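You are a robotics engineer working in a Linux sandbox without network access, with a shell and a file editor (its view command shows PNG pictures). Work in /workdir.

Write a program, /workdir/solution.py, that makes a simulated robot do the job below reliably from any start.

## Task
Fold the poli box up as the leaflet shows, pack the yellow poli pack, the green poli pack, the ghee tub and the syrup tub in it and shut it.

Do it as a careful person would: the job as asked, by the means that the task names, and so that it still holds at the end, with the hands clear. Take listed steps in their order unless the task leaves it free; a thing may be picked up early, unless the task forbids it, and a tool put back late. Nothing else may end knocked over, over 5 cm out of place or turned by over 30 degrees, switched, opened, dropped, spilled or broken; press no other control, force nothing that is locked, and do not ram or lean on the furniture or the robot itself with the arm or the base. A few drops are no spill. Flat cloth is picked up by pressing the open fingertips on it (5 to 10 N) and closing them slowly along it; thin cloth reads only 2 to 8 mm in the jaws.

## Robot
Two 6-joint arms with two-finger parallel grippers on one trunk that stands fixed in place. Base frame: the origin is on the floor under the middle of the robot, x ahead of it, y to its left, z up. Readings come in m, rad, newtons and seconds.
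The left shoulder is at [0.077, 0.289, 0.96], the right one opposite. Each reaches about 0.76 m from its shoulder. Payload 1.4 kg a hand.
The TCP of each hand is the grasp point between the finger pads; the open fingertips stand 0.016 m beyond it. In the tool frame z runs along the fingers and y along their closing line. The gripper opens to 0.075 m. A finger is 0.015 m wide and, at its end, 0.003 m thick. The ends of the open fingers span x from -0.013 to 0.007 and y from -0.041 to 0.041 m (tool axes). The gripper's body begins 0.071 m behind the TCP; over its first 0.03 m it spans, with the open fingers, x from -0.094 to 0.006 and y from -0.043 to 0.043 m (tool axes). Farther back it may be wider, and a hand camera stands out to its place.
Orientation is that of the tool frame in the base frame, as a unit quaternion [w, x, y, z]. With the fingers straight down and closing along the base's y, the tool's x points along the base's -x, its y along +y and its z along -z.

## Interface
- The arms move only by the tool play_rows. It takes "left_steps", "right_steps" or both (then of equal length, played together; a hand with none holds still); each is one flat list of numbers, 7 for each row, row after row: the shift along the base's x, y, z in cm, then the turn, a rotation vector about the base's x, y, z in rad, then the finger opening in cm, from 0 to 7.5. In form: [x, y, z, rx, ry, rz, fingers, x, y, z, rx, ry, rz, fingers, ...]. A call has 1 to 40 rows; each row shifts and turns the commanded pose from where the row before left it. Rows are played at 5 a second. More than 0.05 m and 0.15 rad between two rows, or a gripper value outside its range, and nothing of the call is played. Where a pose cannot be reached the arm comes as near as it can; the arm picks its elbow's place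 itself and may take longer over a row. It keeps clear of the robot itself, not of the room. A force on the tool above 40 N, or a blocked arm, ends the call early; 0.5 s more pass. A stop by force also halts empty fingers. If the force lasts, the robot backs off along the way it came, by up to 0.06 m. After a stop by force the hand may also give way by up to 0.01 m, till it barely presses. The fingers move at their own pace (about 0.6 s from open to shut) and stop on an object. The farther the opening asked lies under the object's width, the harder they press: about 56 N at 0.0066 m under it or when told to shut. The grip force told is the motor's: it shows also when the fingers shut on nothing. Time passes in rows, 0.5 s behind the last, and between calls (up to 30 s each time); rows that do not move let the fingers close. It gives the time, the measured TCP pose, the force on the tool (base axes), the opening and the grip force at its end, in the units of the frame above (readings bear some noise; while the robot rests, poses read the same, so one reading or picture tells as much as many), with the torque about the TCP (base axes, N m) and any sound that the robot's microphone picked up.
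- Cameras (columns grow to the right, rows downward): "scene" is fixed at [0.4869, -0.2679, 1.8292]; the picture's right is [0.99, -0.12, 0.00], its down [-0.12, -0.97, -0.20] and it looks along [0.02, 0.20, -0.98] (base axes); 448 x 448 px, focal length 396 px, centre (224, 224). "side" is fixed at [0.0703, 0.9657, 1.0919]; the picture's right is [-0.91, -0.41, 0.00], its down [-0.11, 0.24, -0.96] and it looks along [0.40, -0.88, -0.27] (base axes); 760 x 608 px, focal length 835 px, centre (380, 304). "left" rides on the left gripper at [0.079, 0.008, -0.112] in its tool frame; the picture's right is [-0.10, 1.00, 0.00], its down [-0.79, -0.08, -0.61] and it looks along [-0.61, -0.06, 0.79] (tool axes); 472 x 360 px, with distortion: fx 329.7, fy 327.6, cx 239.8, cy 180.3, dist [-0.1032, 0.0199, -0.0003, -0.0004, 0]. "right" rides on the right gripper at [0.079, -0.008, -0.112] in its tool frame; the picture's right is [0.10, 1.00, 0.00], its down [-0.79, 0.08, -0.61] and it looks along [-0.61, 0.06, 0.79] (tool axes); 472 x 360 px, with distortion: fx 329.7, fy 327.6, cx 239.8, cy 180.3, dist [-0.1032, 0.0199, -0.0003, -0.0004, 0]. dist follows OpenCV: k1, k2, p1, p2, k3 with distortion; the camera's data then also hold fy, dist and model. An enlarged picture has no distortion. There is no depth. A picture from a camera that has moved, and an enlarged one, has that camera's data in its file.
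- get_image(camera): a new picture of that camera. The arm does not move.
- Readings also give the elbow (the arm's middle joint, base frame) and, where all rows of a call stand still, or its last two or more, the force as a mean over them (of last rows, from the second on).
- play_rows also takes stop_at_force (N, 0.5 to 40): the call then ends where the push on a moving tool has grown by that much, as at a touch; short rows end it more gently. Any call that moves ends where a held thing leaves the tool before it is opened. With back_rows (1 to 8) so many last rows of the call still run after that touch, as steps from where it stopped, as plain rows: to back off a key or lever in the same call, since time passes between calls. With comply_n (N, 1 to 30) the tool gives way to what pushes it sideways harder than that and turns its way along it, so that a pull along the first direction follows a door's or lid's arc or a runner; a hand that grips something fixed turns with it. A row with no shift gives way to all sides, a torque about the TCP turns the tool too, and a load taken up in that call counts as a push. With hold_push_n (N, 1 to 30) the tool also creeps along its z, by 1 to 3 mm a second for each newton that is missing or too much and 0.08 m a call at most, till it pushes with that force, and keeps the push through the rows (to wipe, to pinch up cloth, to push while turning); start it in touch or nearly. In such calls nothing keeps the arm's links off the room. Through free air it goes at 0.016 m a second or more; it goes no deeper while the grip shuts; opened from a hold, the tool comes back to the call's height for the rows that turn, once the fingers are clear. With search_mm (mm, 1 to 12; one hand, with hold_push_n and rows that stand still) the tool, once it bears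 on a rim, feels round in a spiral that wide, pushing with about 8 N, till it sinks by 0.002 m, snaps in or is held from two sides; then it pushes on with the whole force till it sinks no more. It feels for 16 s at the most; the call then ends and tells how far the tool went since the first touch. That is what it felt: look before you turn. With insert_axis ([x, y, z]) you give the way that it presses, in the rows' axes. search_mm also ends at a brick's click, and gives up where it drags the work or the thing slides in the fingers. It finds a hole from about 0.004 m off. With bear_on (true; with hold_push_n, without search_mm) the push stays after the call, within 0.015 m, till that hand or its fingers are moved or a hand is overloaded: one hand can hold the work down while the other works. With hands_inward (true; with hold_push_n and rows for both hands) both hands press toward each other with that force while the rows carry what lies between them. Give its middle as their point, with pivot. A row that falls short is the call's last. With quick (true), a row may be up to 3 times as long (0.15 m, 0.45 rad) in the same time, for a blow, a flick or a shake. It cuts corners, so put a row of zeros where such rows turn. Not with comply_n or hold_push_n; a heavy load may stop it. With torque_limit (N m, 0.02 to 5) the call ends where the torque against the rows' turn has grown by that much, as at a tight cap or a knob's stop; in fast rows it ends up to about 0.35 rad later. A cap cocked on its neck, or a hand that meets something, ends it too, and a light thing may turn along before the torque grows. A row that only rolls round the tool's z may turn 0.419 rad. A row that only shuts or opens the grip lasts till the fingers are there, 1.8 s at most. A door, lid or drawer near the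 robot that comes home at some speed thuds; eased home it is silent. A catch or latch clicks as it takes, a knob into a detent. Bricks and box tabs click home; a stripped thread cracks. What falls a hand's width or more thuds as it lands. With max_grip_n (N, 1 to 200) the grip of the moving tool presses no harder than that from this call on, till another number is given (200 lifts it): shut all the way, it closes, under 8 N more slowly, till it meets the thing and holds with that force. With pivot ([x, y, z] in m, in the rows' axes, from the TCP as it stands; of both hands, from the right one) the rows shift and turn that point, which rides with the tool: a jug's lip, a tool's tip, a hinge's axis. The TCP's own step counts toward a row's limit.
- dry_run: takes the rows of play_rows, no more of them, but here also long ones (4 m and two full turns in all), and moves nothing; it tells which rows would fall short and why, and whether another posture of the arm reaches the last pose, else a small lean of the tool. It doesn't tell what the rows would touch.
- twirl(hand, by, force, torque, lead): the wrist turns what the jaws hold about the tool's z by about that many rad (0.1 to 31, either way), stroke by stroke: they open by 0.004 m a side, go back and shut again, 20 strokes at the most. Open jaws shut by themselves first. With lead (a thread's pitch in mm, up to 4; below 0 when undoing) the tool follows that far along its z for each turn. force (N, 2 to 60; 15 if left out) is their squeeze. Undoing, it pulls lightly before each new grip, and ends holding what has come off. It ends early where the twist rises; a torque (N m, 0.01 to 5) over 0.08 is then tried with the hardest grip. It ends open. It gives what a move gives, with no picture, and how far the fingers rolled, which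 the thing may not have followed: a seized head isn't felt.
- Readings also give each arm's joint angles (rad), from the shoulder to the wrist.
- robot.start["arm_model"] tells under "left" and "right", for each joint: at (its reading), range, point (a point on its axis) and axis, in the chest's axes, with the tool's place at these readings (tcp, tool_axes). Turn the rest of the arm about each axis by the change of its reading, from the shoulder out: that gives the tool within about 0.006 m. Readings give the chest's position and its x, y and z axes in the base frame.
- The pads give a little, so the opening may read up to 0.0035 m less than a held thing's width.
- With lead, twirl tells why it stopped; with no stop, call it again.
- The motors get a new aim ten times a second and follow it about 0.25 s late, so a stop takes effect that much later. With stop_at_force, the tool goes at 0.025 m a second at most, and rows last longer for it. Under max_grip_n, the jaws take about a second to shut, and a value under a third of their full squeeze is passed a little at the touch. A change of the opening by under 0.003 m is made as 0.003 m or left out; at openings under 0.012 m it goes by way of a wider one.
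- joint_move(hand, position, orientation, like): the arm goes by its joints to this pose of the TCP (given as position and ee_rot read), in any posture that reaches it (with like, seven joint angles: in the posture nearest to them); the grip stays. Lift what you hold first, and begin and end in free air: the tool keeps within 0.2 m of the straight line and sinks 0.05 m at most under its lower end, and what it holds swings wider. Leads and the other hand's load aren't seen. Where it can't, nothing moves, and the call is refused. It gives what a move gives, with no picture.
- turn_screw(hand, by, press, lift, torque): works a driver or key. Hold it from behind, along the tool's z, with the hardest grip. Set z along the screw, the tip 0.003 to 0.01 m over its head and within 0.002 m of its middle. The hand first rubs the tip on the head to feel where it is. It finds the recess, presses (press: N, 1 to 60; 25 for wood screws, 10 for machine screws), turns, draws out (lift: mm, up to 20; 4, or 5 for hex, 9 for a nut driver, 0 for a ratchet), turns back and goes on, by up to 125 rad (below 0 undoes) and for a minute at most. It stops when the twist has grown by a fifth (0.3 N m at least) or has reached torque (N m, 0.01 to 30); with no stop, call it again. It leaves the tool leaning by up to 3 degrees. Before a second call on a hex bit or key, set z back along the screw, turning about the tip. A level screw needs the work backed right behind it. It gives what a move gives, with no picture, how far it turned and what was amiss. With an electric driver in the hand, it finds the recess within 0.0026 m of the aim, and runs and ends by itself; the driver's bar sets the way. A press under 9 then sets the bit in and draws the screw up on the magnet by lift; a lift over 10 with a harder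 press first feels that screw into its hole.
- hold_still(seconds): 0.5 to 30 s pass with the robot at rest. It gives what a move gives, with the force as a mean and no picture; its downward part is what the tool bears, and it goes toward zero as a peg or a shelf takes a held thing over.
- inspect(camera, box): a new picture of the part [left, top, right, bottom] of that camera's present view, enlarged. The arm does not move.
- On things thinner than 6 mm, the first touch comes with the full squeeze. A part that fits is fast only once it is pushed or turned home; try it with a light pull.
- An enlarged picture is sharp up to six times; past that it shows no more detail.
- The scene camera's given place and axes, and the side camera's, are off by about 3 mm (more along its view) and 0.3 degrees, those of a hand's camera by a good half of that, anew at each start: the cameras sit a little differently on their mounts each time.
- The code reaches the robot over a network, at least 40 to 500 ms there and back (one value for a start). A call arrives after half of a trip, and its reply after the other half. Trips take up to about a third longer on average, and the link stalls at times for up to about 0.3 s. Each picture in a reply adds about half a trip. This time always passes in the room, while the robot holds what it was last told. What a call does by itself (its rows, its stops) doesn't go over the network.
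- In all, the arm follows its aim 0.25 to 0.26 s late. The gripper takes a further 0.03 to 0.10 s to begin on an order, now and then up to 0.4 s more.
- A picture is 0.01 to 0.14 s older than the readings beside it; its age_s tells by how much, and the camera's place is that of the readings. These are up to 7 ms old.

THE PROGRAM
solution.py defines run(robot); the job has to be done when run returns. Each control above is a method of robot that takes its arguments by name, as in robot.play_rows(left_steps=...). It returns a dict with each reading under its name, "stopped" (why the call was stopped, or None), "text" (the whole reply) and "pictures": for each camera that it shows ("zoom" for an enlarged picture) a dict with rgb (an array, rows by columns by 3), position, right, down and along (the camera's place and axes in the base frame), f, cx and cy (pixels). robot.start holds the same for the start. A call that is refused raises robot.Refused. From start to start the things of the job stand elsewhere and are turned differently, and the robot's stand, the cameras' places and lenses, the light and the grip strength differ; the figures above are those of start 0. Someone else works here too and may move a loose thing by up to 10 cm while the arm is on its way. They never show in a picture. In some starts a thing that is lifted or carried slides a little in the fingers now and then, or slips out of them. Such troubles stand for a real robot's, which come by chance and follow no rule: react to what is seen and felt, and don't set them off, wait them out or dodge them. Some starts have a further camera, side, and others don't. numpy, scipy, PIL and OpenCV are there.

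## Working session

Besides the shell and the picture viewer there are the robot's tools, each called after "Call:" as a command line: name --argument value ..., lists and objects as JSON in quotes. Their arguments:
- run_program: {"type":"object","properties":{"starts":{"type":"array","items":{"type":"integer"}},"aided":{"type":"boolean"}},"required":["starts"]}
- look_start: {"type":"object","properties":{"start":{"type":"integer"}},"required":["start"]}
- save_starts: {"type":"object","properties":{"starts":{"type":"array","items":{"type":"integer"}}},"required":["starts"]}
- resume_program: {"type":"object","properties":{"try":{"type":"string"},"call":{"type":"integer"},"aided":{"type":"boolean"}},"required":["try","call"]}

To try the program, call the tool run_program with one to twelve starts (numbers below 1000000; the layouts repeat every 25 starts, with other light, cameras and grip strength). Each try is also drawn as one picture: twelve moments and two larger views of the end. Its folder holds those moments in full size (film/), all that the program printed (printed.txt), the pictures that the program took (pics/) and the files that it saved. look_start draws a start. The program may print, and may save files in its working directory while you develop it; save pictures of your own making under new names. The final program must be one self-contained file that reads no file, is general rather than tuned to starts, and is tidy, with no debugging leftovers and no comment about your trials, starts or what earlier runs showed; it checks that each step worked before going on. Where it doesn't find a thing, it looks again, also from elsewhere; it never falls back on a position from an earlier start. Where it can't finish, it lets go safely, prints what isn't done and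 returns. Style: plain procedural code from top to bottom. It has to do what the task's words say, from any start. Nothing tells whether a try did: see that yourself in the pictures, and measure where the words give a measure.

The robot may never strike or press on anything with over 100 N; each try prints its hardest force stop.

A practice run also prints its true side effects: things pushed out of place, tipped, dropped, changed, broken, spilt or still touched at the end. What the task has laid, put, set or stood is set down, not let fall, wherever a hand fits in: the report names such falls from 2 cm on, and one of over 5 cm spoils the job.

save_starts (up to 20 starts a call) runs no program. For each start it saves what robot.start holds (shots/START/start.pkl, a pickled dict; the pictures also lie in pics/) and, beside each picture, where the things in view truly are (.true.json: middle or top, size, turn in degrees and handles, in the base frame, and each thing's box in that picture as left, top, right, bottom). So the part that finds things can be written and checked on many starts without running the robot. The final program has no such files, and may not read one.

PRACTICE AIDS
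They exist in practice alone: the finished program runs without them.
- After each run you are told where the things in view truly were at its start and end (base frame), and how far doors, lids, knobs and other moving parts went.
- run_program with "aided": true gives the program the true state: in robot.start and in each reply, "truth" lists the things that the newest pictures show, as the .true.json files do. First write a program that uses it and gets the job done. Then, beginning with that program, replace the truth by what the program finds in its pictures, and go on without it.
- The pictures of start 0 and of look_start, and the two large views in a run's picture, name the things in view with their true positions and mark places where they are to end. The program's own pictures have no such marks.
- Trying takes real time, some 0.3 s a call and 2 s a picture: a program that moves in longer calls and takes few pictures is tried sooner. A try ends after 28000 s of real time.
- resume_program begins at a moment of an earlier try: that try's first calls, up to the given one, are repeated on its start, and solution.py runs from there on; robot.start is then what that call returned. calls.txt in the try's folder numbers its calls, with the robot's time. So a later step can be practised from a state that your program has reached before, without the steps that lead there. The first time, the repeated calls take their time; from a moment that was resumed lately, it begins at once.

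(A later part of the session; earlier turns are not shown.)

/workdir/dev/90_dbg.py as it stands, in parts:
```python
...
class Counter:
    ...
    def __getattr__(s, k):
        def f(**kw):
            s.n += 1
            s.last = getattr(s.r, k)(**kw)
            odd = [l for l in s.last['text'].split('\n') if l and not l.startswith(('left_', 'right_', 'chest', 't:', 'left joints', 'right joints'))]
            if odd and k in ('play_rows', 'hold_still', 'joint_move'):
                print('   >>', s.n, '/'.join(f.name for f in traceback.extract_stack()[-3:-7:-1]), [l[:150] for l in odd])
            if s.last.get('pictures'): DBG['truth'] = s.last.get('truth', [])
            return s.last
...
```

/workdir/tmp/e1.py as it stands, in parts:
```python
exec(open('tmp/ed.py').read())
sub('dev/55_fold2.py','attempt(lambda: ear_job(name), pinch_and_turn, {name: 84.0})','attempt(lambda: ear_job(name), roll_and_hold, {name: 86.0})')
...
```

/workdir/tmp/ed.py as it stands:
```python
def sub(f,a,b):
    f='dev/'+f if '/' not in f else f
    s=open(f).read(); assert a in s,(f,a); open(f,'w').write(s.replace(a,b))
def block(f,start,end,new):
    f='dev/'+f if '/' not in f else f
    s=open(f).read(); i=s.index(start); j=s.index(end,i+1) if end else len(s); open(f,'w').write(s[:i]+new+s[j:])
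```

Call:
run_program --starts '[0,7,1,16]' --aided true

```text
start 0: the program ran to its end; ended at 1194 s after 326 calls; force stops 0; side effects: none; picture: runs/080_start0/film.png
truly, at the start (base frame, m): poli box middle [0.373, 0.09, 0.741], turned 49.0 degrees; poli pack middle [0.678, -0.099, 0.757], turned -55.0 degrees; poli box inside top [0.372, 0.091, 0.743], turned 49.0 degrees; poli pack middle [0.612, -0.145, 0.757], turned -55.0 degrees; ghee tub middle [0.516, -0.156, 0.759], turned -55.0 degrees; syrup tub middle [0.568, -0.23, 0.759], turned -55.0 degrees; poli box back wall middle [0.282, 0.17, 0.741], turned to -0.0 degrees (shut 90.0, open 0.0); poli box left side middle [0.297, 0.003, 0.741], turned to 0.0 degrees (shut 90.0, open 0.0); poli box left back ear middle [0.207, 0.082, 0.741], turned to 0.0 degrees (shut 90.0, open 0.0); poli box right side middle [0.449, 0.178, 0.741], turned to 0.0 degrees (shut 90.0, open 0.0); poli box right back ear middle [0.358, 0.256, 0.741], turned to 0.0 degrees (shut 90.0, open 0.0); poli box front wall middle [0.464, 0.011, 0.741], turned to -0.0 degrees (shut 90.0, open 0.0); poli box left front ear middle [0.39, -0.077, 0.741], turned to -0.0 degrees (shut 90.0, open 0.0); poli box lid middle [0.195, 0.245, 0.741], turned to 0.0 degrees (shut 90.0, open 0.0); poli box wall top middle [0.485, -0.007, 0.741], turned to -0.0 degrees (shut 90.0, open 0.0); poli box left lid wing middle [0.123, 0.168, 0.741], turned to 0.0 degrees (shut 90.0, open 0.0)
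truly, at the end (base frame, m): poli box middle [0.477, 0.055, 0.742], turned 128.0 degrees; poli pack middle [0.693, -0.101, 0.757], turned -56.0 degrees; poli box inside top [0.476, 0.054, 0.743], turned 128.0 degrees; poli pack middle [0.626, -0.147, 0.757], turned -56.0 degrees; ghee tub middle [0.53, -0.157, 0.759], turned -56.0 degrees; syrup tub middle [0.582, -0.231, 0.759], turned -56.0 degrees
truly, parts that move: poli box back wall turns from 90 (shut) to 0 (open) degrees: -0 at the start, -2.5 to 7 on the way, 0 at the end; poli box left side turns from 90 (shut) to 0 (open) degrees: 0 at the start, 0 to 147.2 on the way, 86.2 at the end; poli box left back ear turns from 90 (shut) to 0 (open) degrees: 0 at the start, -29.5 to 158.2 on the way, 90.1 at the end; poli box right side turns from 90 (shut) to 0 (open) degrees: 0 at the start, 0 to 158.8 on the way, 89.5 at the end; poli box right back ear turns from 90 (shut) to 0 (open) degrees: 0 at the start, -71.1 to 156.7 on the way, 88.8 at the end; poli box front wall turns from 90 (shut) to 0 (open) degrees: -0 at the start, -9.8 to 90.8 on the way, 51.1 at the end; poli box left front ear turns from 90 (shut) to 0 (open) degrees: -0 at the start, -27.9 to 157 on the way, 90.3 at the end; poli box lid turns from 90 (shut) to 0 (open) degrees: 0 at the start, -0.4 to 0.8 on the way, -0 at the end

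start 7: the program ran to its end; ended at 1522 s after 439 calls; force stops 1, the hardest at 40 N; side effects: none; picture: runs/080_start7/film.png
truly, at the start (base frame, m): poli box middle [0.359, -0.152, 0.741], turned 3.0 degrees; poli pack middle [0.31, -0.517, 0.757], turned 92.0 degrees; poli box inside top [0.359, -0.15, 0.743], turned 3.0 degrees; poli pack middle [0.39, -0.514, 0.757], turned 92.0 degrees; ghee tub middle [0.476, -0.556, 0.759], turned 92.0 degrees; syrup tub middle [0.473, -0.466, 0.759], turned 92.0 degrees; poli box left back ear middle [0.237, -0.038, 0.741], turned to 0.0 degrees (shut 90.0, open 0.0); poli box back wall middle [0.352, -0.031, 0.741], turned to -0.0 degrees (shut 90.0, open 0.0); poli box left lid wing middle [0.24, 0.081, 0.741], turned to 0.0 degrees (shut 90.0, open 0.0); poli box lid middle [0.346, 0.084, 0.741], turned to 0.0 degrees (shut 90.0, open 0.0); poli box left side middle [0.244, -0.158, 0.741], turned to 0.0 degrees (shut 90.0, open 0.0); poli box right back ear middle [0.468, -0.025, 0.741], turned to 0.0 degrees (shut 90.0, open 0.0); poli box right lid wing middle [0.451, 0.093, 0.741], turned to 0.0 degrees (shut 90.0, open 0.0); poli box lid flap middle [0.34, 0.195, 0.741], turned to 0.0 degrees (shut 90.0, open 0.0); poli box right side middle [0.475, -0.145, 0.741], turned to 0.0 degrees (shut 90.0, open 0.0); poli box left front ear middle [0.251, -0.281, 0.741], turned to -0.0 degrees (shut 90.0, open 0.0)
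truly, at the end (base frame, m): poli box middle [0.374, -0.116, 0.741], turned 11.0 degrees; poli pack middle [0.373, -0.061, 0.756], turned -170.0 degrees; poli box inside top [0.374, -0.114, 0.743], turned 11.0 degrees; poli pack middle [0.374, -0.12, 0.756], turned -169.0 degrees; ghee tub middle [0.42, -0.17, 0.762], turned -18.0 degrees; syrup tub middle [0.347, -0.177, 0.758], turned -169.0 degrees
truly, parts that move: poli box left back ear turns from 90 (shut) to 0 (open) degrees: 0 at the start, -21.4 to 157.4 on the way, 89.4 at the end; poli box back wall turns from 90 (shut) to 0 (open) degrees: -0 at the start, -2.3 to 90.5 on the way, 86.8 at the end; poli box left lid wing turns from 90 (shut) to 0 (open) degrees: 0 at the start, 0 to 158.3 on the way, 92.8 at the end; poli box lid turns from 90 (shut) to 0 (open) degrees: 0 at the start, -1.3 to 86.2 on the way, 86 at the end; poli box left side turns from 90 (shut) to 0 (open) degrees: 0 at the start, 0 to 144.4 on the way, 90 at the end; poli box right back ear turns from 90 (shut) to 0 (open) degrees: 0 at the start, -18.5 to 156.9 on the way, 89.3 at the end; poli box right lid wing turns from 90 (shut) to 0 (open) degrees: 0 at the start, -0.2 to 157.9 on the way, 92.5 at the end; poli box lid flap turns from 90 (shut) to 0 (open) degrees: 0 at the start, -18.4 to 93.4 on the way, 90.5 at the end

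start 1: the program ran to its end; ended at 537 s after 177 calls; force stops 1, the hardest at 40 N; side effects: poli tray was pushed out of place; picture: runs/080_start1/film.png
truly, at the start (base frame, m): poli box middle [0.407, 0.157, 0.741], turned 7.0 degrees; poli pack middle [0.328, -0.183, 0.757], turned 98.0 degrees; poli box inside top [0.407, 0.159, 0.743], turned 7.0 degrees; poli pack middle [0.407, -0.172, 0.757], turned 98.0 degrees; ghee tub middle [0.498, -0.205, 0.759], turned 98.0 degrees; syrup tub middle [0.485, -0.116, 0.759], turned 98.0 degrees; poli box left side middle [0.292, 0.143, 0.741], turned to 0.0 degrees (shut 90.0, open 0.0); poli box left front ear middle [0.308, 0.021, 0.741], turned to -0.0 degrees (shut 90.0, open 0.0); poli box front wall middle [0.422, 0.038, 0.741], turned to -0.0 degrees (shut 90.0, open 0.0); poli box wall top middle [0.426, 0.01, 0.741], turned to -0.0 degrees (shut 90.0, open 0.0); poli box left back ear middle [0.277, 0.262, 0.741], turned to 0.0 degrees (shut 90.0, open 0.0); poli box inner wall middle [0.429, -0.016, 0.741], turned to 0.0 degrees (shut 90.0, open 0.0); poli box back wall middle [0.392, 0.277, 0.741], turned to -0.0 degrees (shut 90.0, open 0.0); poli box right side middle [0.522, 0.172, 0.741], turned to 0.0 degrees (shut 90.0, open 0.0); poli box right front ear middle [0.537, 0.05, 0.741], turned to -0.0 degrees (shut 90.0, open 0.0); poli box right back ear middle [0.506, 0.291, 0.741], turned to 0.0 degrees (shut 90.0, open 0.0)
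truly, at the end (base frame, m): poli box middle [0.413, 0.149, 0.741], turned 7.0 degrees; poli pack middle [0.29, -0.312, 0.757], turned 88.0 degrees; poli box inside top [0.413, 0.151, 0.743], turned 7.0 degrees; poli pack middle [0.371, -0.324, 0.757], turned 89.0 degrees; ghee tub middle [0.454, -0.361, 0.759], turned 89.0 degrees; syrup tub middle [0.456, -0.272, 0.759], turned 88.0 degrees
truly, parts that move: poli box left side turns from 90 (shut) to 0 (open) degrees: 0 at the start, 0 to 22 on the way, 9.9 at the end; poli box left front ear turns from 90 (shut) to 0 (open) degrees: -0 at the start, -0 to 0.1 on the way, 0.1 at the end; poli box front wall turns from 90 (shut) to 0 (open) degrees: -0 at the start, -0 to 0.3 on the way, 0.2 at the end; poli box wall top turns from 90 (shut) to 0 (open) degrees: -0 at the start, -0 to -0 on the way, -0 at the end; poli box left back ear turns from 90 (shut) to 0 (open) degrees: 0 at the start, 0 to 0.1 on the way, 0.1 at the end; poli box inner wall turns from 90 (shut) to 0 (open) degrees: 0 at the start, 0 to 0 on the way, -0 at the end; poli box back wall turns from 90 (shut) to 0 (open) degrees: -0 at the start, -0.2 to 0.1 on the way, 0.1 at the end; poli box right side turns from 90 (shut) to 0 (open) degrees: 0 at the start, 0 to 145.8 on the way, 83.8 at the end

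start 16: the program ran to its end; ended at 1652 s after 505 calls; force stops 1, the hardest at 40 N; side effects: none; picture: runs/080_start16/film.png
truly, at the start (base frame, m): poli box middle [0.393, 0.189, 0.741], turned 34.0 degrees; poli pack middle [0.668, -0.021, 0.757], turned -33.0 degrees; poli box inside top [0.392, 0.191, 0.743], turned 34.0 degrees; poli pack middle [0.624, -0.088, 0.757], turned -33.0 degrees; ghee tub middle [0.54, -0.135, 0.759], turned -33.0 degrees; syrup tub middle [0.615, -0.184, 0.759], turned -33.0 degrees; poli box left side middle [0.297, 0.125, 0.741], turned to 0.0 degrees (shut 90.0, open 0.0); poli box left back ear middle [0.23, 0.225, 0.741], turned to 0.0 degrees (shut 90.0, open 0.0); poli box back wall middle [0.326, 0.29, 0.741], turned to -0.0 degrees (shut 90.0, open 0.0); poli box left front ear middle [0.365, 0.023, 0.741], turned to -0.0 degrees (shut 90.0, open 0.0); poli box front wall middle [0.46, 0.089, 0.741], turned to -0.0 degrees (shut 90.0, open 0.0); poli box left lid wing middle [0.172, 0.33, 0.741], turned to 0.0 degrees (shut 90.0, open 0.0); poli box wall top middle [0.475, 0.066, 0.741], turned to -0.0 degrees (shut 90.0, open 0.0); poli box right side middle [0.489, 0.254, 0.741], turned to 0.0 degrees (shut 90.0, open 0.0); poli box lid middle [0.262, 0.386, 0.741], turned to 0.0 degrees (shut 90.0, open 0.0); poli box right back ear middle [0.422, 0.353, 0.741], turned to 0.0 degrees (shut 90.0, open 0.0)
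truly, at the end (base frame, m): poli box middle [0.351, 0.17, 0.741], turned 174.0 degrees; poli pack middle [0.347, 0.117, 0.756], turned 172.0 degrees; poli box inside top [0.351, 0.168, 0.743], turned 174.0 degrees; poli pack middle [0.338, 0.175, 0.756], turned 173.0 degrees; ghee tub middle [0.325, 0.229, 0.758], turned 173.0 degrees; syrup tub middle [0.399, 0.222, 0.758], turned 145.0 degrees
truly, parts that move: poli box left side turns from 90 (shut) to 0 (open) degrees: 0 at the start, 0 to 147.2 on the way, 89.6 at the end; poli box left back ear turns from 90 (shut) to 0 (open) degrees: 0 at the start, -29.2 to 157.7 on the way, 89.5 at the end; poli box back wall turns from 90 (shut) to 0 (open) degrees: -0 at the start, -2.4 to 90.5 on the way, 87.5 at the end; poli box left front ear turns from 90 (shut) to 0 (open) degrees: -0 at the start, -29.3 to 157.4 on the way, 89.6 at the end; poli box front wall turns from 90 (shut) to 0 (open) degrees: -0 at the start, -1.1 to 91.2 on the way, 89.4 at the end; poli box left lid wing turns from 90 (shut) to 0 (open) degrees: 0 at the start, -0.4 to 158.1 on the way, 92.1 at the end; poli box wall top turns from 90 (shut) to 0 (open) degrees: -0 at the start, -0.2 to 89 on the way, 87.2 at the end; poli box right side turns from 90 (shut) to 0 (open) degrees: 0 at the start, 0 to 146.8 on the way, 89.6 at the end
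```

```bash
cd /workdir; cut -c1-230 runs/080_start7/log.txt
```

```text
== look round
0.99 0.89 0.96 0.92 0.92 0.97 0.98 0.91 0.87 0.90 0.94 0.93 0.94 0.92 0.88 0.98 0.91 0.96 0.92 0.92 0.97 0.98 0.90 0.87 0.88 0.94 0.93 0.94 0.92 0.88 
cal True [0, 1, 2, 1, 2, 1, 3, 1, 2, 2, 3, 2, 1, 1, 1] [363, -153, 3] z 740.6
    see tray #37 q0.99  d[-4, 2, 0]
    see YPP #38 WIDE q0.15 NO d[0, 0, 0] err[7, -1, 90]
    see YPP #39 q0.04 NO d[0, 0, 0] err[7, -1, 90]
    see YPP #40 WIDE q0.14 NO d[0, 0, 0] err[7, -1, 90]
    see YPP #43 right WIDE q0.66  d[-81, -53, -90] err[6, -51, 0]
    see YPP #44 q0.09 NO d[0, 0, 0] err[6, -51, 0]
    see GPP #44 WIDE q0.64  d[-5, -1, -90] err[2, -2, 0]
    see GT #44 WIDE q0.84  d[84, -44, 0] err[5, -3, 90]
    see ST #44 WIDE q0.68  d[81, 46, 0] err[5, -3, 90]
@44 stage look round t=142 real=95
== fold up the sides
pry 
  slide box [363, -153, 3] -> [283, -13, 3]
      drag lag [2 2 1] F [ -3   3 -10]
    see box #54 q1.00  d[20, -39, -2] err[4, 0, 0] 
  ready [303, -52, 1] merit 62 r c8 [112, -6, 3] t15 r-48 None cpu 1
    see box #63 q1.00  d[1, 0, 0] err[4, -1, 0] 
@63 done t=204 real=122
lift_side RS=87 RFE=-15 RBE=-15
  slide box [304, -52, 1] -> [364, -132, 1]
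      drag lag [ 8 10  1] F [ -2  -5 -10]
    see box #73 q1.00  d[-20, 33, 0] err[3, -1, 0] 
  slide box [344, -100, 2] -> [364, -200, 2]
      drag lag [11  4  1] F [-7 -6 -9]
    see box #83 q1.00  d[-1, 36, -1] err[3, 0, 0] 
  ready [363, -163, 1] merit 39 r c11 [100, 40, 23] t33 r96 l c7 [-15, 85, 7] t35 r79 cpu 4
      work lag [ 7 -1  5] F [ -4   1 -17]
      work lag [ 2 -2  1] F [ 0  1 -1]
    see box #95 q1.00  d[-12, 14, -1] err[4, -1, 0] RS=82 RFE=-7 RBE=-7
@95 done t=320 real=185
pry 
  slide box [352, -150, 0] -> [392, -150, 0]
    see box #105 q1.00  d[0, -2, 0] err[3, -1, 0] 
  ready [391, -152, 1] merit 70 r c0 [-112, 0, 1] t3 r-48 None cpu 4
    see box #113 q1.00  d[0, 0, 0] err[4, -1, 0] 
@113 done t=377 real=216
lift_side LS=87 LFE=-15 LBE=-15
  slide box [391, -152, 1] -> [391, -52, -19]
    see box #123 q1.00  d[-1, -2, 1] err[4, -1, 0] 
  ready [390, -54, -19] merit 28 l c11 [-100, 30, 23] t33 r105 r c6 [35, -20, 6] t21 r-6 cpu 8
      work lag [-60   8   5] F [ 13  -2 -21]
      work lag [ 0  1 -3] F [-1  0  2]
    see box #135 q0.99  d[10, -5, -4] err[4, -1, -1] LS=20 LFE=-2 LBE=1
@135 done t=464 real=281
lift_side LS=87 LFE=-15 LBE=-15
  ready [399, -60, -23] merit 23 l c11 [-93, 30, 25] t33 r98 r c6 [35, -20, 6] t21 r-6 cpu 6
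      work lag [-5  1  6] F [  9   0 -18]
      work lag [-1  0 -3] F [0 1 1]
    see box #147 q0.97  d[-4, -3, -1] err[4, -1, 0] LS=83 LFE=-9 LBE=-8
@147 done t=525 real=322
@147 stage fold up the sides t=525 real=322
== fold in the ears
roll_and_hold RFE=86
  ready [395, -62, -23] merit 69 r c0 [98, -135, 31] t1 r-57 l c1 [-60, 190, 5] t0 r0 cpu 0
    see box #162 q0.97  d[0, 0, 0] err[4, -1, 0] RFE=89
@162 done t=576 real=358
roll_and_hold LBE=86
  ready [395, -62, -23] merit 69 l c0 [-97, 126, 31] t1 r103 r c1 [60, -180, 5] t0 r0 cpu 0
    see box #177 q0.96  d[0, 0, 0] err[4, -1, 0] LBE=-1
@177 done t=630 real=395
roll_and_hold LBE=86
  ready [395, -62, -23] merit 69 l c0 [-93, 126, 31] t1 r95 r c1 [60, -180, 5] t0 r0 cpu 0
setback: the pinch missed
    see box #193 q0.98  d[0, 0, 0] err[4, -1, 0] LBE=91
@193 done t=674 real=420
roll_and_hold LFE=86
  slide box [395, -62, -23] -> [395, -62, 7]
    see box #203 q0.99  d[2, -1, 0] err[4, -1, 0] 
  ready [397, -63, 7] merit 69 r c0 [-98, -126, 31] t1 r104 l c1 [0, 190, 5] t0 r0 cpu 3
    see box #218 q0.99  d[0, 0, 0] err[3, -1, 0] LFE=89
@218 done t=755 real=476
roll_and_hold RBE=86
  ready [397, -63, 7] merit 69 l c0 [97, 135, 31] t1 r-58 r c1 [-60, -180, 5] t0 r0 cpu 0
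    see box #233 q0.99  d[-1, 0, 0] err[4, -1, 0] RBE=91
@233 done t=807 real=518
@233 stage fold in the ears t=807 real=518
== lock the front wall
pinch_and_turn FW=20
  ready [397, -63, 7] merit 65 r c2 [-95, -45, 23] t14 r-45 None cpu 1
    see box #244 q0.99  d[1, 1, 1] err[4, -1, 0] FW=24
@244 done t=839 real=540
roll_wall FW=90 WT=90 IW=90
  ready [398, -62, 8] merit 66 r c1 [-20, -144, 71] t14 r0 l c3 [0, 35, 6] t21 r41 cpu 0
      work lag [-1  8 40] F [ -8   1 -29]
   >> 252 roll_wall/attempt/_/g ['stops so far: 1, the hardest at 40 N', 'stopped in row 1 (right hand): the force on the tool passed its limit at 40 N (the readings are from after the stop); the commanded pose is now the me']
setback: stopped in row 1 (right hand): the force on the tool passed its limit at 40 N (the readings are from after the stop); the commanded pose is now the measured one
   >> 253 move/_/g/let_go ['stops so far: 1, the hardest at 40 N']
   >> 254 let_go/attempt/_/g ['stops so far: 1, the hardest at 40 N']
   >> 255 move/_/g/let_go ['stops so far: 1, the hardest at 40 N']
   >> 256 travel/park/let_go/attempt ['stops so far: 1, the hardest at 40 N']
   >> 257 let_go/attempt/_/g ['stops so far: 1, the hardest at 40 N']
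   >> 258 move/_/g/let_go ['stops so far: 1, the hardest at 40 N']
   >> 259 let_go/attempt/_/g ['stops so far: 1, the hardest at 40 N']
   >> 260 move/_/g/let_go ['stops so far: 1, the hardest at 40 N']
   >> 261 travel/park/let_go/attempt ['stops so far: 1, the hardest at 40 N']
   >> 262 let_go/attempt/_/g ['stops so far: 1, the hardest at 40 N']
    see box #263 q0.84  d[0, 5, 0] err[4, -1, -1] FW=49 WT=60 IW=43
@263 done t=906 real=585
roll_wall FW=90 WT=90 IW=90
  ready [397, -57, 7] merit 66 r c1 [-20, -87, 44] t14 r9 l c3 [0, 35, 6] t21 r41 cpu 0
   >> 264 travel/take_hold/roll_wall/attempt ['stops so far: 1, the hardest at 40 N']
   >> 266 travel/take_hold/roll_wall/attempt ['stops so far: 1, the hardest at 40 N']
   >> 267 move/_/g/take_hold ['stops so far: 1, the hardest at 40 N']
   >> 268 travel/roll_wall/attempt/_ ['stops so far: 1, the hardest at 40 N']
   >> 269 work/_/g/roll_wall ['stops so far: 1, the hardest at 40 N']
      work lag [ 0  1 -1] F [ -1  -3 -10]
   >> 270 roll_wall/attempt/_/g ['stops so far: 1, the hardest at 40 N']
   >> 271 move/_/g/roll_wall ['stops so far: 1, the hardest at 40 N']
   >> 272 travel/park/attempt/_ ['stops so far: 1, the hardest at 40 N']
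   >> 273 travel/park/attempt/_ ['stops so far: 1, the hardest at 40 N']
    see box #274 q0.92  d[-11, 10, -1] err[3, -1, 0] LS=87 RS=88 FW=90 WT=90 IW=90
@274 done t=953 real=623
seat_tabs FW=90 WT=90 IW=90
  ready [386, -47, 7] merit 58 r c0 [0, -92, 52] t0 r101 None cpu 0
   >> 275 travel/seat_tabs/attempt/_ ['stops so far: 1, the hardest at 40 N']
   >> 277 travel/seat_tabs/attempt/_ ['stops so far: 1, the hardest at 40 N']
   >> 278 move/_/g/seat_tabs ['heard: click, click', 'stops so far: 1, the hardest at 40 N']
   >> 279 travel/park/attempt/_ ['stops so far: 1, the hardest at 40 N']
    see box #280 q0.91  d[0, 0, 0] err[3, -1, 0] FW=90 WT=90 IW=90
@280 done t=980 real=639
@280 stage lock the front wall t=980 real=639
== fold the lid
pinch_and_turn BW=22
  ready [386, -47, 7] merit 60 l c3 [-92, 25, 23] t12 r-21 None cpu 1
   >> 281 travel/pinch_and_turn/attempt/_ ['stops so far: 1, the hardest at 40 N']
   >> 283 travel/pinch_and_turn/attempt/_ ['stops so far: 1, the hardest at 40 N']
   >> 284 move/_/g/pinch_and_turn ['stops so far: 1, the hardest at 40 N']
   >> 285 pinch_and_turn/attempt/_/g ['stops so far: 1, the hardest at 40 N']
   >> 286 move/_/g/pinch_and_turn ['stops so far: 1, the hardest at 40 N']
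   >> 287 move/_/g/pinch_and_turn ['stops so far: 1, the hardest at 40 N']
   >> 288 pinch_and_turn/attempt/_/g ['stops so far: 1, the hardest at 40 N']
   >> 289 move/_/g/pinch_and_turn ['stops so far: 1, the hardest at 40 N']
   >> 290 travel/park/attempt/_ ['stops so far: 1, the hardest at 40 N']
    see box #291 q0.94  d[0, -1, 0] err[3, -2, 0] BW=24 L=-4
@291 done t=1014 real=665
push_lid BW=40 L=16
  ready [386, -48, 7] merit 49 l c2 [0, 318, 125] t19 r0 r c4 [40, -50, 6] t21 r-6 cpu 1
   >> 292 travel/take_hold/push_lid/attempt ['stops so far: 1, the hardest at 40 N']
   >> 294 travel/take_hold/push_lid/attempt ['stops so far: 1, the hardest at 40 N']
   >> 295 move/_/g/take_hold ['stops so far: 1, the hardest at 40 N']
   >> 296 travel/push_lid/attempt/_ ['stops so far: 1, the hardest at 40 N']
   >> 297 work/_/g/push_lid ['stops so far: 1, the hardest at 40 N']
   >> 298 work/_/g/push_lid ['stops so far: 1, the hardest at 40 N']
   >> 299 work/_/g/push_lid ['stops so far: 1, the hardest at 40 N']
      work lag [-1  0 -1] F [4 0 2]
   >> 300 travel/park/attempt/_ ['stops so far: 1, the hardest at 40 N']
   >> 301 travel/park/attempt/_ ['stops so far: 1, the hardest at 40 N']
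    see box #302 q0.91  d[-2, -2, -1] err[4, -2, 0] BW=37 L=11
@302 done t=1064 real=703
roll_and_hold LLW=93 LF=-7
  slide box [384, -50, 6] -> [424, 90, 156]
   >> 303 travel/drag/slide/_ ['stops so far: 1, the hardest at 40 N']
   >> 305 travel/drag/slide/_ ['stops so far: 1, the hardest at 40 N']
   >> 306 move/_/g/drag ['stops so far: 1, the hardest at 40 N']
   >> 307 drag/slide/_/g ['stops so far: 1, the hardest at 40 N']
   >> 308 move/_/g/drag ['stops so far: 1, the hardest at 40 N']
   >> 309 move/_/g/drag ['stops so far: 1, the hardest at 40 N']
   >> 310 drag/slide/_/g ['stops so far: 1, the hardest at 40 N']
   >> 311 move/_/g/drag ['stops so far: 1, the hardest at 40 N']
   >> 312 travel/park/slide/_ ['stops so far: 1, the hardest at 40 N']
    see box #313 q0.96  d[-2, 1, 0] err[4, -1, 0] 
  ready [422, 91, 156] merit 68 r c2 [-119, 235, 141] t42 r24 l c0 [50, -20, 5] t0 r0 cpu 4
   >> 314 travel/take_hold/pinch_and_turn/roll_and_hold ['stops so far: 1, the hardest at 40 N']
   >> 316 travel/take_hold/pinch_and_turn/roll_and_hold ['stops so far: 1, the hardest at 40 N']
   >> 317 move/_/g/take_hold ['stops so far: 1, the hardest at 40 N']
   >> 318 travel/pinch_and_turn/roll_and_hold/attempt ['stops so far: 1, the hardest at 40 N']
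   >> 319 move/_/g/pinch_and_turn ['stops so far: 1, the hardest at 40 N']
   >> 320 pinch_and_turn/roll_and_hold/attempt/_ ['stops so far: 1, the hardest at 40 N']
   >> 321 move/_/g/pinch_and_turn ['stops so far: 1, the hardest at 40 N']
   >> 322 roll_and_hold/attempt/_/g ['stops so far: 1, the hardest at 40 N']
   >> 323 move/_/g/pinch_and_turn ['stops so far: 1, the hardest at 40 N']
   >> 324 pinch_and_turn/roll_and_hold/attempt/_ ['stops so far: 1, the hardest at 40 N']
   >> 325 move/_/g/pinch_and_turn ['stops so far: 1, the hardest at 40 N']
   >> 326 travel/park/attempt/_ ['stops so far: 1, the hardest at 40 N']
   >> 327 travel/park/attempt/_ ['stops so far: 1, the hardest at 40 N']
    see box #328 q0.98  d[0, 0, 0] err[4, -2, 0] LLW=92 LF=-6(-7)
@328 done t=1154 real=773
roll_and_hold RLW=93 LF=-7
  slide box [422, 91, 156] -> [382, -109, 16]
   >> 329 travel/drag/slide/_ ['stops so far: 1, the hardest at 40 N']
   >> 331 travel/drag/slide/_ ['stops so far: 1, the hardest at 40 N']
   >> 332 move/_/g/drag ['stops so far: 1, the hardest at 40 N']
   >> 333 drag/slide/_/g ['stops so far: 1, the hardest at 40 N']
   >> 334 move/_/g/drag ['stops so far: 1, the hardest at 40 N']
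   >> 335 move/_/g/drag ['stops so far: 1, the hardest at 40 N']
   >> 336 drag/slide/_/g ['stops so far: 1, the hardest at 40 N']
   >> 337 move/_/g/drag ['stops so far: 1, the hardest at 40 N']
   >> 338 travel/park/slide/_ ['stops so far: 1, the hardest at 40 N']
    see box #339 q0.96  d[0, -3, 0] err[4, -1, -1] 
  ready [382, -111, 16] merit 68 l c0 [119, 240, 136] t45 r12 r c0 [-50, -20, 5] t0 r0 cpu 4
   >> 340 travel/take_hold/pinch_and_turn/roll_and_hold ['stops so far: 1, the hardest at 40 N']
   >> 342 travel/take_hold/pinch_and_turn/roll_and_hold ['stops so far: 1, the hardest at 40 N']
   >> 343 move/_/g/take_hold ['stops so far: 1, the hardest at 40 N']
   >> 344 travel/pinch_and_turn/roll_and_hold/attempt ['stops so far: 1, the hardest at 40 N']
   >> 345 move/_/g/pinch_and_turn ['stops so far: 1, the hardest at 40 N']
   >> 346 pinch_and_turn/roll_and_hold/attempt/_ ['stops so far: 1, the hardest at 40 N']
   >> 347 move/_/g/pinch_and_turn ['stops so far: 1, the hardest at 40 N']
   >> 348 roll_and_hold/attempt/_/g ['stops so far: 1, the hardest at 40 N']
   >> 349 move/_/g/pinch_and_turn ['stops so far: 1, the hardest at 40 N']
   >> 350 pinch_and_turn/roll_and_hold/attempt/_ ['stops so far: 1, the hardest at 40 N']
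   >> 351 move/_/g/pinch_and_turn ['stops so far: 1, the hardest at 40 N']
   >> 352 travel/park/attempt/_ ['stops so far: 1, the hardest at 40 N']
   >> 353 travel/park/attempt/_ ['stops so far: 1, the hardest at 40 N']
    see box #354 q0.97  d[0, 0, 0] err[4, -2, -1] RLW=93 LF=-14(-7)
@354 done t=1250 real=852
pinch_and_turn LF=50
  ready [381, -111, 16] merit 63 l c0 [0, 278, 169] t57 r21 r c0 [-50, -20, 5] t0 r0 cpu 1
   >> 355 travel/take_hold/pinch_and_turn/attempt ['stops so far: 1, the hardest at 40 N']
   >> 357 travel/take_hold/pinch_and_turn/attempt ['stops so far: 1, the hardest at 40 N']
   >> 358 move/_/g/take_hold ['stops so far: 1, the hardest at 40 N']
   >> 359 travel/pinch_and_turn/attempt/_ ['stops so far: 1, the hardest at 40 N']
   >> 360 move/_/g/pinch_and_turn ['stops so far: 1, the hardest at 40 N']
   >> 361 pinch_and_turn/attempt/_/g ['stops so far: 1, the hardest at 40 N']
   >> 362 move/_/g/pinch_and_turn ['stops so far: 1, the hardest at 40 N']
   >> 363 move/_/g/pinch_and_turn ['stops so far: 1, the hardest at 40 N']
   >> 364 pinch_and_turn/attempt/_/g ['stops so far: 1, the hardest at 40 N']
   >> 365 move/_/g/pinch_and_turn ['stops so far: 1, the hardest at 40 N']
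   >> 366 travel/park/attempt/_ ['stops so far: 1, the hardest at 40 N']
   >> 367 travel/park/attempt/_ ['stops so far: 1, the hardest at 40 N']
    see box #368 q0.96  d[0, 0, 0] err[4, -2, -1] LF=46(47)
@368 done t=1300 real=891
@368 stage fold the lid t=1300 real=891
== pack the goods
    see YPP #369 q0.08 NO d[0, 0, 0] err[6, -51, 0]
    see YPP #370 WIDE q0.16 NO d[0, 0, 0] err[6, -51, 0]
   >> 371 travel/views/look_at/pack_goods ['stops so far: 1, the hardest at 40 N']
   >> 373 travel/park/views/look_at ['stops so far: 1, the hardest at 40 N']
    see YPP #373 right WIDE q0.96  d[-1, 52, 0] err[5, 1, -1]
    see YPP #374 q0.05 NO d[0, 0, 0] err[5, 1, -1]
pack yellow poli pack r c0 [-178, -370, 14] t0 r42 r c0 [0, 50, 13] t0 r18 0 (0, 2)
   >> 375 travel/pack_one/_/g ['stops so far: 1, the hardest at 40 N']
    see YPP #376 right q0.85  d[-3, 10, 0] err[2, 10, -1]
   >> 377 move/_/g/pack_one ['stops so far: 1, the hardest at 40 N']
   >> 378 pack_one/_/g/pack_goods ['stops so far: 1, the hardest at 40 N']
   >> 379 move/_/g/pack_one ['stops so far: 1, the hardest at 40 N']
   >> 380 travel/pack_one/_/g ['stops so far: 1, the hardest at 40 N']
   >> 381 move/_/g/pack_one ['stops so far: 1, the hardest at 40 N']
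   >> 382 pack_one/_/g/pack_goods ['stops so far: 1, the hardest at 40 N']
   >> 383 move/_/g/pack_one ['stops so far: 1, the hardest at 40 N']
   >> 384 travel/park/pack_one/_ ['stops so far: 1, the hardest at 40 N']
    see box #385 q0.96  d[0, 0, 0] err[4, -2, -1] 
    see YPP #386 q1.00  d[6, 3, 0] err[2, -2, 0]
    see GPP #387 q0.72  d[0, 0, 0] err[2, -3, 0]
pack green poli pack r c0 [-104, -392, 14] t0 r49 r c0 [0, -4, 13] t0 r11 0 (0, 2)
   >> 388 travel/pack_one/_/g ['stops so far: 1, the hardest at 40 N']
    see GPP #389 right q0.73  d[1, 1, 0] err[3, -2, -1]
   >> 390 move/_/g/pack_one ['stops so far: 1, the hardest at 40 N']
   >> 391 pack_one/_/g/pack_goods ['stops so far: 1, the hardest at 40 N']
   >> 392 move/_/g/pack_one ['stops so far: 1, the hardest at 40 N']
   >> 393 travel/pack_one/_/g ['stops so far: 1, the hardest at 40 N']
   >> 394 move/_/g/pack_one ['stops so far: 1, the hardest at 40 N']
   >> 395 pack_one/_/g/pack_goods ['stops so far: 1, the hardest at 40 N']
   >> 396 move/_/g/pack_one ['stops so far: 1, the hardest at 40 N']
   >> 397 travel/park/pack_one/_ ['stops so far: 1, the hardest at 40 N']
    see box #398 q0.96  d[0, 0, 0] err[4, -2, -1] 
    see GPP #399 q0.74  d[-4, 1, 0] err[2, -2, 0]
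    see GT #400 q0.87  d[-1, 0, 0] err[4, -3, 90]
pack ghee tub r c0 [-32, -458, 14] t0 r111 r c0 [36, -54, 13] t0 r-78 0 (0, 2)
   >> 401 travel/pack_one/_/g ['stops so far: 1, the hardest at 40 N']
    see GT #402 right q0.91  d[-2, 0, 0] err[3, -4, 90]
   >> 403 move/_/g/pack_one ['stops so far: 1, the hardest at 40 N']
   >> 404 pack_one/_/g/pack_goods ['stops so far: 1, the hardest at 40 N']
   >> 405 move/_/g/pack_one ['stops so far: 1, the hardest at 40 N']
   >> 406 travel/pack_one/_/g ['stops so far: 1, the hardest at 40 N']
   >> 407 travel/pack_one/_/g ['stops so far: 1, the hardest at 40 N']
   >> 408 move/_/g/pack_one ['stops so far: 1, the hardest at 40 N']
   >> 409 pack_one/_/g/pack_goods ['stops so far: 1, the hardest at 40 N']
   >> 410 move/_/g/pack_one ['stops so far: 1, the hardest at 40 N']
   >> 411 travel/park/pack_one/_ ['stops so far: 1, the hardest at 40 N']
    see box #412 q0.97  d[0, 0, 0] err[4, -2, -1] 
    see GT #413 q0.62  d[1, -3, 0] err[5, 0, 29]
    see ST #414 q0.72  d[0, 0, 0] err[5, -3, 90]
pack syrup tub r c0 [-9, -370, 14] t0 r-21 r c0 [-36, -54, 13] t0 r-76 0 (0, 2)
   >> 415 travel/pack_one/_/g ['stops so far: 1, the hardest at 40 N']
    see ST #416 right q0.72  d[3, 2, 0] err[7, -1, 90]
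   >> 417 move/_/g/pack_one ['stops so far: 1, the hardest at 40 N']
   >> 418 pack_one/_/g/pack_goods ['stops so far: 1, the hardest at 40 N']
   >> 419 move/_/g/pack_one ['stops so far: 1, the hardest at 40 N']
   >> 420 travel/pack_one/_/g ['stops so far: 1, the hardest at 40 N']
   >> 421 move/_/g/pack_one ['stops so far: 1, the hardest at 40 N']
   >> 422 pack_one/_/g/pack_goods ['stops so far: 1, the hardest at 40 N']
   >> 423 move/_/g/pack_one ['stops so far: 1, the hardest at 40 N']
   >> 424 travel/park/pack_one/_ ['stops so far: 1, the hardest at 40 N']
    see box #425 q0.97  d[0, 0, 0] err[4, -2, -1] 
    see ST #426 q0.64  d[-2, 1, 0] err[5, 0, -1]
@426 stage pack the goods t=1465 real=991
== shut the box
shut_lid BW=89 L=92 LF=87
  ready [381, -111, 16] merit 51 r c10 [0, 122, 197] t20 r30 l c3 [30, 103, 38] t26 r42 cpu 0
   >> 427 travel/shut_lid/attempt/_ ['stops so far: 1, the hardest at 40 N']
   >> 429 travel/shut_lid/attempt/_ ['stops so far: 1, the hardest at 40 N']
   >> 430 move/_/g/shut_lid ['stops so far: 1, the hardest at 40 N']
   >> 431 move/_/g/shut_lid ['stops so far: 1, the hardest at 40 N']
   >> 432 travel/shut_lid/attempt/_ ['stops so far: 1, the hardest at 40 N']
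   >> 433 move/_/g/shut_lid ['stops so far: 1, the hardest at 40 N']
   >> 434 work/_/g/shut_lid ['stops so far: 1, the hardest at 40 N']
      work lag [-13  15  14] F [  7  -1 -20]
   >> 435 move/_/g/shut_lid ['stops so far: 1, the hardest at 40 N']
   >> 436 move/_/g/shut_lid ['stops so far: 1, the hardest at 40 N']
   >> 437 travel/park/attempt/_ ['stops so far: 1, the hardest at 40 N']
   >> 438 travel/park/attempt/_ ['stops so far: 1, the hardest at 40 N']
    see box #439 q0.82  d[-4, -6, -6] err[4, -2, 0] LS=95 BW=86 L=86 LF=75
@439 done t=1521 real=1035
@439 stage shut the box t=1521 real=1035
END 439 real 1035 LS=95 RS=88 LFE=90 RFE=90 LBE=90 RBE=89 FW=90 WT=90 IW=90 BW=86 L=86 LLW=92 RLW=93 LF=75
```

View /workdir/runs/080_start7/film.png

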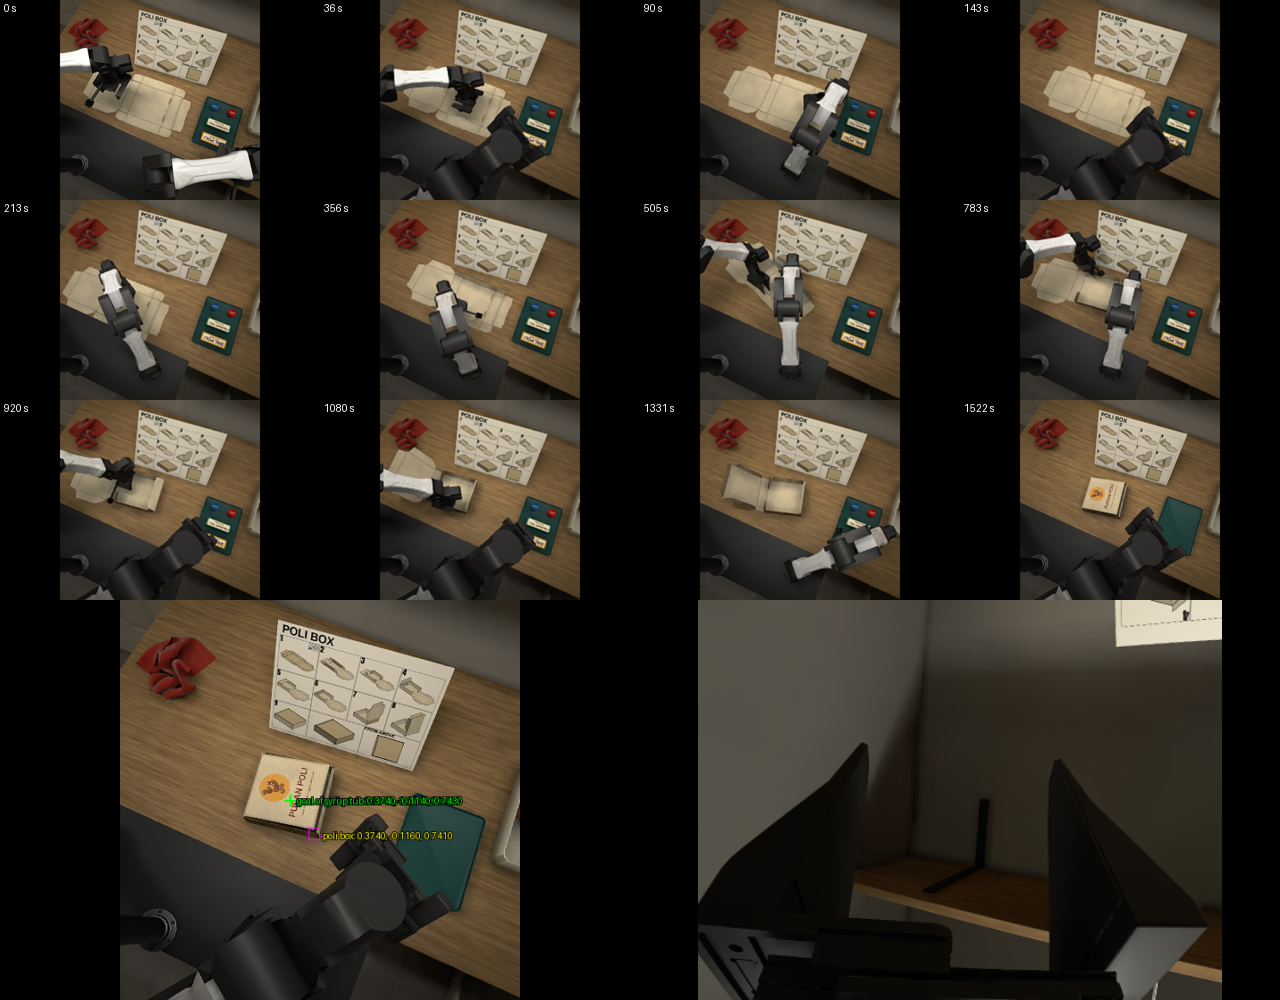

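```bash
cd /workdir; cat > tmp/L <<'E'
#!/bin/bash
# compact log
sed -E "s/'stops so far[^']*'(, )?//" "$1" | grep -v '\[\]$' | grep -v '^@.* done' | grep -v '^[01]\.[0-9][0-9] ' | sed -E 's/ \(the readings are from.*//; s/_\/g\///g; s/ cpu [0-4]$//; s/ +/ /g' | cut -c1-${W:-170}
E
chmod +x tmp/L; python3 - <<'E'
exec(open('tmp/ed.py').read())
sub('90_dbg.py',"'left joints', 'right joints'))","'left joints', 'right joints', 'stops so far'))")
E
tmp/L runs/080_start16/log.txt
```

```text
== look round
cal True [1, 2, 1, 1, 2, 1, 3, 2, 3, 2, 2, 1, 2, 2, 1] [390, 187, 33] z 740.1
 see tray #37 q0.94 d[-4, -1, 0]
 see YPP #38 WIDE q1.00 d[46, 71, -90] err[-6, -5, -1]
 see GPP #38 WIDE q0.67 d[2, 5, -90] err[-5, -4, -1]
 see GT #38 WIDE q0.84 d[-80, -41, 0] err[-3, -3, 90]
 see ST #38 WIDE q0.69 d[-5, -92, 0] err[-3, -4, 90]
@38 stage look round t=112 real=87
== fold up the sides
pry 
 ready [390, 187, 33] merit 70 l c0 [112, 0, 1] t3 r-46 None
 see box #46 q0.90 d[1, 0, 0] err[-3, -3, -1] 
lift_side RS=87 RFE=-15 RBE=-15
 ready [390, 187, 33] merit 34 l c12 [100, 65, 23] t33 r104 r c7 [-35, 20, 6] t21 r81
 >> 52 work/lift_side ['stopped in row 33 (right hand): the force on the tool passed its limit at 40 N
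setback: stopped in row 33 (right hand): the force on the tool passed its limit at 40 N
 see box #63 q0.81 d[-43, -27, 3] err[-3, -2, 0] RS=77 RFE=13 RBE=-14
lift_side RS=87 RFE=-15 RBE=-15
 ready [348, 160, 36] merit 46 l c6 [57, 29, 33] t15 r-37 r c7 [-15, -55, 7] t35 r80
 work lag [2 2 4] F [ -1 -3 -19]
 work lag [0 1 1] F [ 0 0 -1]
 see box #75 q1.00 d[-9, -13, -1] err[-3, -2, 0] RS=84 RFE=-12 RBE=-11
pry 
 slide box [339, 146, 35] -> [399, 186, 35]
 see box #85 q1.00 d[-3, -1, 0] err[-2, -2, 0] 
 ready [396, 185, 35] merit 70 l c0 [-112, 0, 1] t3 r-14 None
 see box #93 q0.99 d[-1, -1, 0] err[-2, -2, 0] 
lift_side LS=87 LFE=-15 LBE=-15
 slide tray [617, -97, 57] -> [677, -237, 127]
 see tray #103 q0.93 d[-13, 15, 0]
 see tray #113 q0.97 d[-4, 2, 1]
 slide box [395, 184, 35] -> [415, 104, 35]
 see box #123 q1.00 d[-3, 0, 0] err[-3, -2, -1] 
 ready [412, 105, 34] merit 28 r c11 [-100, 40, 23] t33 r99 l c7 [15, 85, 7] t35 r71 cpu 12
 work lag [ 32 -12 -7] F [ -2 1 -12]
 work lag [ 0 0 -4] F [ 0 -1 1]
 see box #136 q1.00 d[-1, 13, 4] err[-3, -2, 0] LS=10 LFE=-1 LBE=-1
pry 
 ready [411, 118, 39] merit 70 l c0 [-112, 0, 1] t3 r-4 None
 see box #144 q0.82 d[-1, -2, 0] err[-3, -3, 0] 
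lift_side LS=87 LFE=-15 LBE=-15
 ready [409, 116, 39] merit -inf r c11 [-100, 40, 23] t33 r94 l c7 [15, 85, 7] t35 r70
 work lag [ 3 0 10] F [ 8 0 -17]
 work lag [-1 1 -4] F [ 1 -1 1]
 see box #157 q1.00 d[-10, 7, 1] err[-3, -2, 0] LS=83 LFE=-11 LBE=-12
@157 stage fold up the sides t=533 real=329
== fold in the ears
roll_and_hold LFE=86
 ready [399, 123, 40] merit 68 r c0 [-99, -126, 31] t1 r94 l c2 [60, 190, 5] t0 r38
 see box #172 q1.00 d[0, 0, 0] err[-3, -2, 0] LFE=89
roll_and_hold RBE=86
 ready [399, 123, 40] merit 64 l c5 [100, 135, 31] t14 r-47 r c1 [-60, -180, 5] t0 r0
 see box #187 q1.00 d[-1, -6, 3] err[-3, -2, -1] RBE=81
roll_and_hold RFE=86
 slide box [399, 117, 42] -> [359, 97, 2]
 see box #197 q0.99 d[0, 1, 1] err[-3, -2, 0] 
 ready [359, 98, 3] merit 69 r c0 [101, -134, 31] t1 r-65 l c1 [0, 190, 5] t0 r0
 see box #212 q0.98 d[-4, 1, -2] err[-3, -2, -1] RFE=87
roll_and_hold LBE=86
 slide box [355, 100, 1] -> [455, 60, 21]
 see box #222 q0.99 d[-2, 0, 0] err[-4, -3, 0] 
 ready [453, 60, 22] merit 64 r c5 [-99, 126, 31] t14 r-61 l c1 [60, 260, 5] t0 r0
 see box #237 q0.98 d[0, 0, 0] err[-4, -2, 0] LBE=92
@237 stage fold in the ears t=796 real=527
== lock the front wall
pinch_and_turn FW=20
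 ready [453, 60, 22] merit 66 r c2 [-94, -25, 23] t13 r-55 None
 see box #248 q0.98 d[-1, -1, 0] err[-4, -2, -1] FW=23
roll_wall FW=90 WT=90 IW=90
 ready [452, 59, 21] merit 59 r c1 [-20, -145, 71] t14 r0 l c3 [0, 35, 6] t21 r41
 >> 255 work/roll_wall ['stopped in row 16 (right hand): the held thing left the tool; the commanded pose is now the measured one']
 work lag [0 0 0] F [0 0 0]
 see box #262 q0.90 d[0, 1, 1] err[-4, -3, 0] LS=87 RS=89 RFE=90 FW=90 WT=90 IW=90
seat_tabs FW=90 WT=90 IW=90
 ready [451, 59, 22] merit 56 r c0 [0, -92, 52] t0 r-73 None
 >> 266 move/seat_tabs ['heard: click, click', ]
 see box #268 q0.88 d[0, 0, 0] err[-4, -3, 0] FW=90 WT=90 IW=90
@268 stage lock the front wall t=903 real=602
== fold the lid
pinch_and_turn BW=22
 ready [451, 59, 22] merit 62 l c3 [-92, 25, 23] t12 r-21 None
 see box #279 q0.89 d[-2, -2, 0] err[-5, -4, 0] BW=23 L=-4
push_lid BW=40 L=16
 ready [449, 57, 22] merit 49 l c2 [0, 319, 124] t19 r36 r c3 [0, -30, 6] t21 r37
 work lag [0 1 0] F [ 0 -1 0]
 see box #290 q0.87 d[-3, -5, -1] err[-4, -3, 0] BW=37 L=9
roll_and_hold LLW=93 LF=-7
 slide box [447, 52, 21] -> [507, -8, 121]
 see box #300 q0.91 d[0, -1, 0] err[-4, -4, 0] 
 ready [507, -9, 121] merit 67 r c0 [-119, 239, 138] t45 r48 l c1 [50, 20, 5] t0 r-41
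 see box #315 q0.95 d[0, 1, 0] err[-4, -3, 0] LLW=92 LF=-5(-6)
roll_and_hold RLW=93 LF=-7
 slide box [507, -8, 121] -> [487, -8, 51]
 see box #325 q0.95 d[2, -1, 0] err[-3, -3, -1] 
 ready [489, -9, 51] merit 68 l c0 [119, 242, 134] t46 r38 r c0 [-50, 20, 5] t0 r0
 see box #340 q0.95 d[0, -1, 0] err[-4, -4, 0] RLW=94 LF=-11(-7)
pinch_and_turn LF=50
 ready [488, -10, 51] merit 52 l c2 [40, 284, 162] t58 r55 r c0 [-50, 20, 5] t0 r0
 see box #354 q0.91 d[-1, 0, 0] err[-4, -4, -1] LF=43(46)
@354 stage fold the lid t=1198 real=830
== pack the goods
 see YPP #355 q1.00 d[-2, 1, 0] err[-7, -6, -1]
pack yellow poli pack r c6 [-41, -200, 14] t25 r-22 r c0 [0, 50, 13] t18 r-10 -25 (-25, 2)
 see YPP #357 right q0.84 d[3, 2, 1] err[-4, -4, 0]
 see box #366 q0.91 d[0, 0, 0] err[-4, -4, -1] RBE=86
 see YPP #367 q1.00 d[-3, -2, -1] err[-5, -4, -1]
 see GPP #368 q0.71 d[-2, 1, 0] err[-6, -5, -1]
 slide box [488, -10, 51] -> [388, 110, 1]
 see box #378 q0.86 d[-1, -6, -1] err[-4, -3, 0] 
 slide tray [672, -235, 127] -> [552, -115, 47]
 see tray #388 q0.94 d[1, -10, -1]
 see tray #398 q0.98 d[6, -5, 1]
 see GPP #399 q0.73 d[-4, 2, 0] err[-5, -4, 0]
pack green poli pack r c6 [167, -218, 14] t25 r64 r c0 [0, -4, 13] t18 r50 -25 (-25, 2)
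 see GPP #401 right q0.48 d[-9, 9, 0] err[-14, 5, 0]
 see box #410 q0.87 d[0, 0, 0] err[-4, -3, 0] 
 see GPP #411 q0.72 d[12, -1, 0] err[-4, -4, 0]
 see GT #412 q0.80 d[-5, 4, 0] err[-3, -3, -89]
pack ghee tub r c4 [79, -250, 14] t14 r-26 r c0 [36, -54, 13] t14 r-45 -14 (-14, 2)
 see GT #414 right q0.88 d[-2, 1, 0] err[-4, -2, -89]
 see box #423 q0.91 d[0, 0, 0] err[-4, -3, 0] 
 see GT #424 q0.63 d[-2, 2, 0] err[-3, 0, 1]
 see ST #425 q0.71 d[-3, 4, 0] err[-3, -4, 90]
pack syrup tub r c0 [147, -312, 14] t0 r-62 r c0 [-36, -54, 13] t0 r-36 0 (0, 2)
 see ST #427 right q0.78 d[-1, 3, 0] err[-4, -1, 90]
 see box #436 q0.96 d[0, 0, 0] err[-4, -3, 0] 
 see ST #437 q0.58 d[-4, -1, 0] err[-3, -1, 29]
@437 stage pack the goods t=1422 real=969
== shut the box
shut_lid BW=89 L=92 LF=87
 slide tray [558, -119, 49] -> [658, -219, 39]
 see tray #447 q0.24 NO d[0, 0, 0]
 see tray #448 WIDE q0.75 d[-2, 37, 17]
 see tray #449 q0.96 d[1, 0, 0]
 slide box [387, 104, 1] -> [347, 104, -139]
 see box #459 q0.95 d[1, 1, 0] err[-4, -2, 0] 
 ready [349, 105, -139] merit 38 l c8 [-30, 160, 175] t24 r71 r c12 [0, 103, 38] t29 r30 cpu 9
 work lag [ 1 -19 -13] F [1 1 1]
 see box #472 q0.96 d[0, 1, 0] err[-3, -2, 0] BW=23 L=21 LF=57
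shut_lid BW=89 L=92 LF=87
 slide box [349, 106, -139] -> [349, 166, -189]
 see box #482 q0.92 d[-1, 0, 1] err[-3, -2, 0] 
 ready [348, 165, -187] merit 43 l c2 [30, 133, 191] t0 r36 r c12 [0, 103, 38] t29 r69
 work lag [ 0 -4 -6] F [ 2 1 -3]
 see box #495 q0.93 d[0, 3, 1] err[-3, -2, -1] LS=93 RS=93 LBE=81 BW=87 L=96 LF=48
@495 stage shut the box t=1624 real=1133
 slide tray [656, -182, 56] -> [616, -102, 56]
 see tray #505 q0.94 d[2, -3, 0]
END 505 real 1151 LS=93 RS=93 LFE=90 RFE=90 LBE=81 RBE=80 FW=90 WT=90 IW=90 BW=87 L=96 LLW=92 RLW=92 LF=48
```

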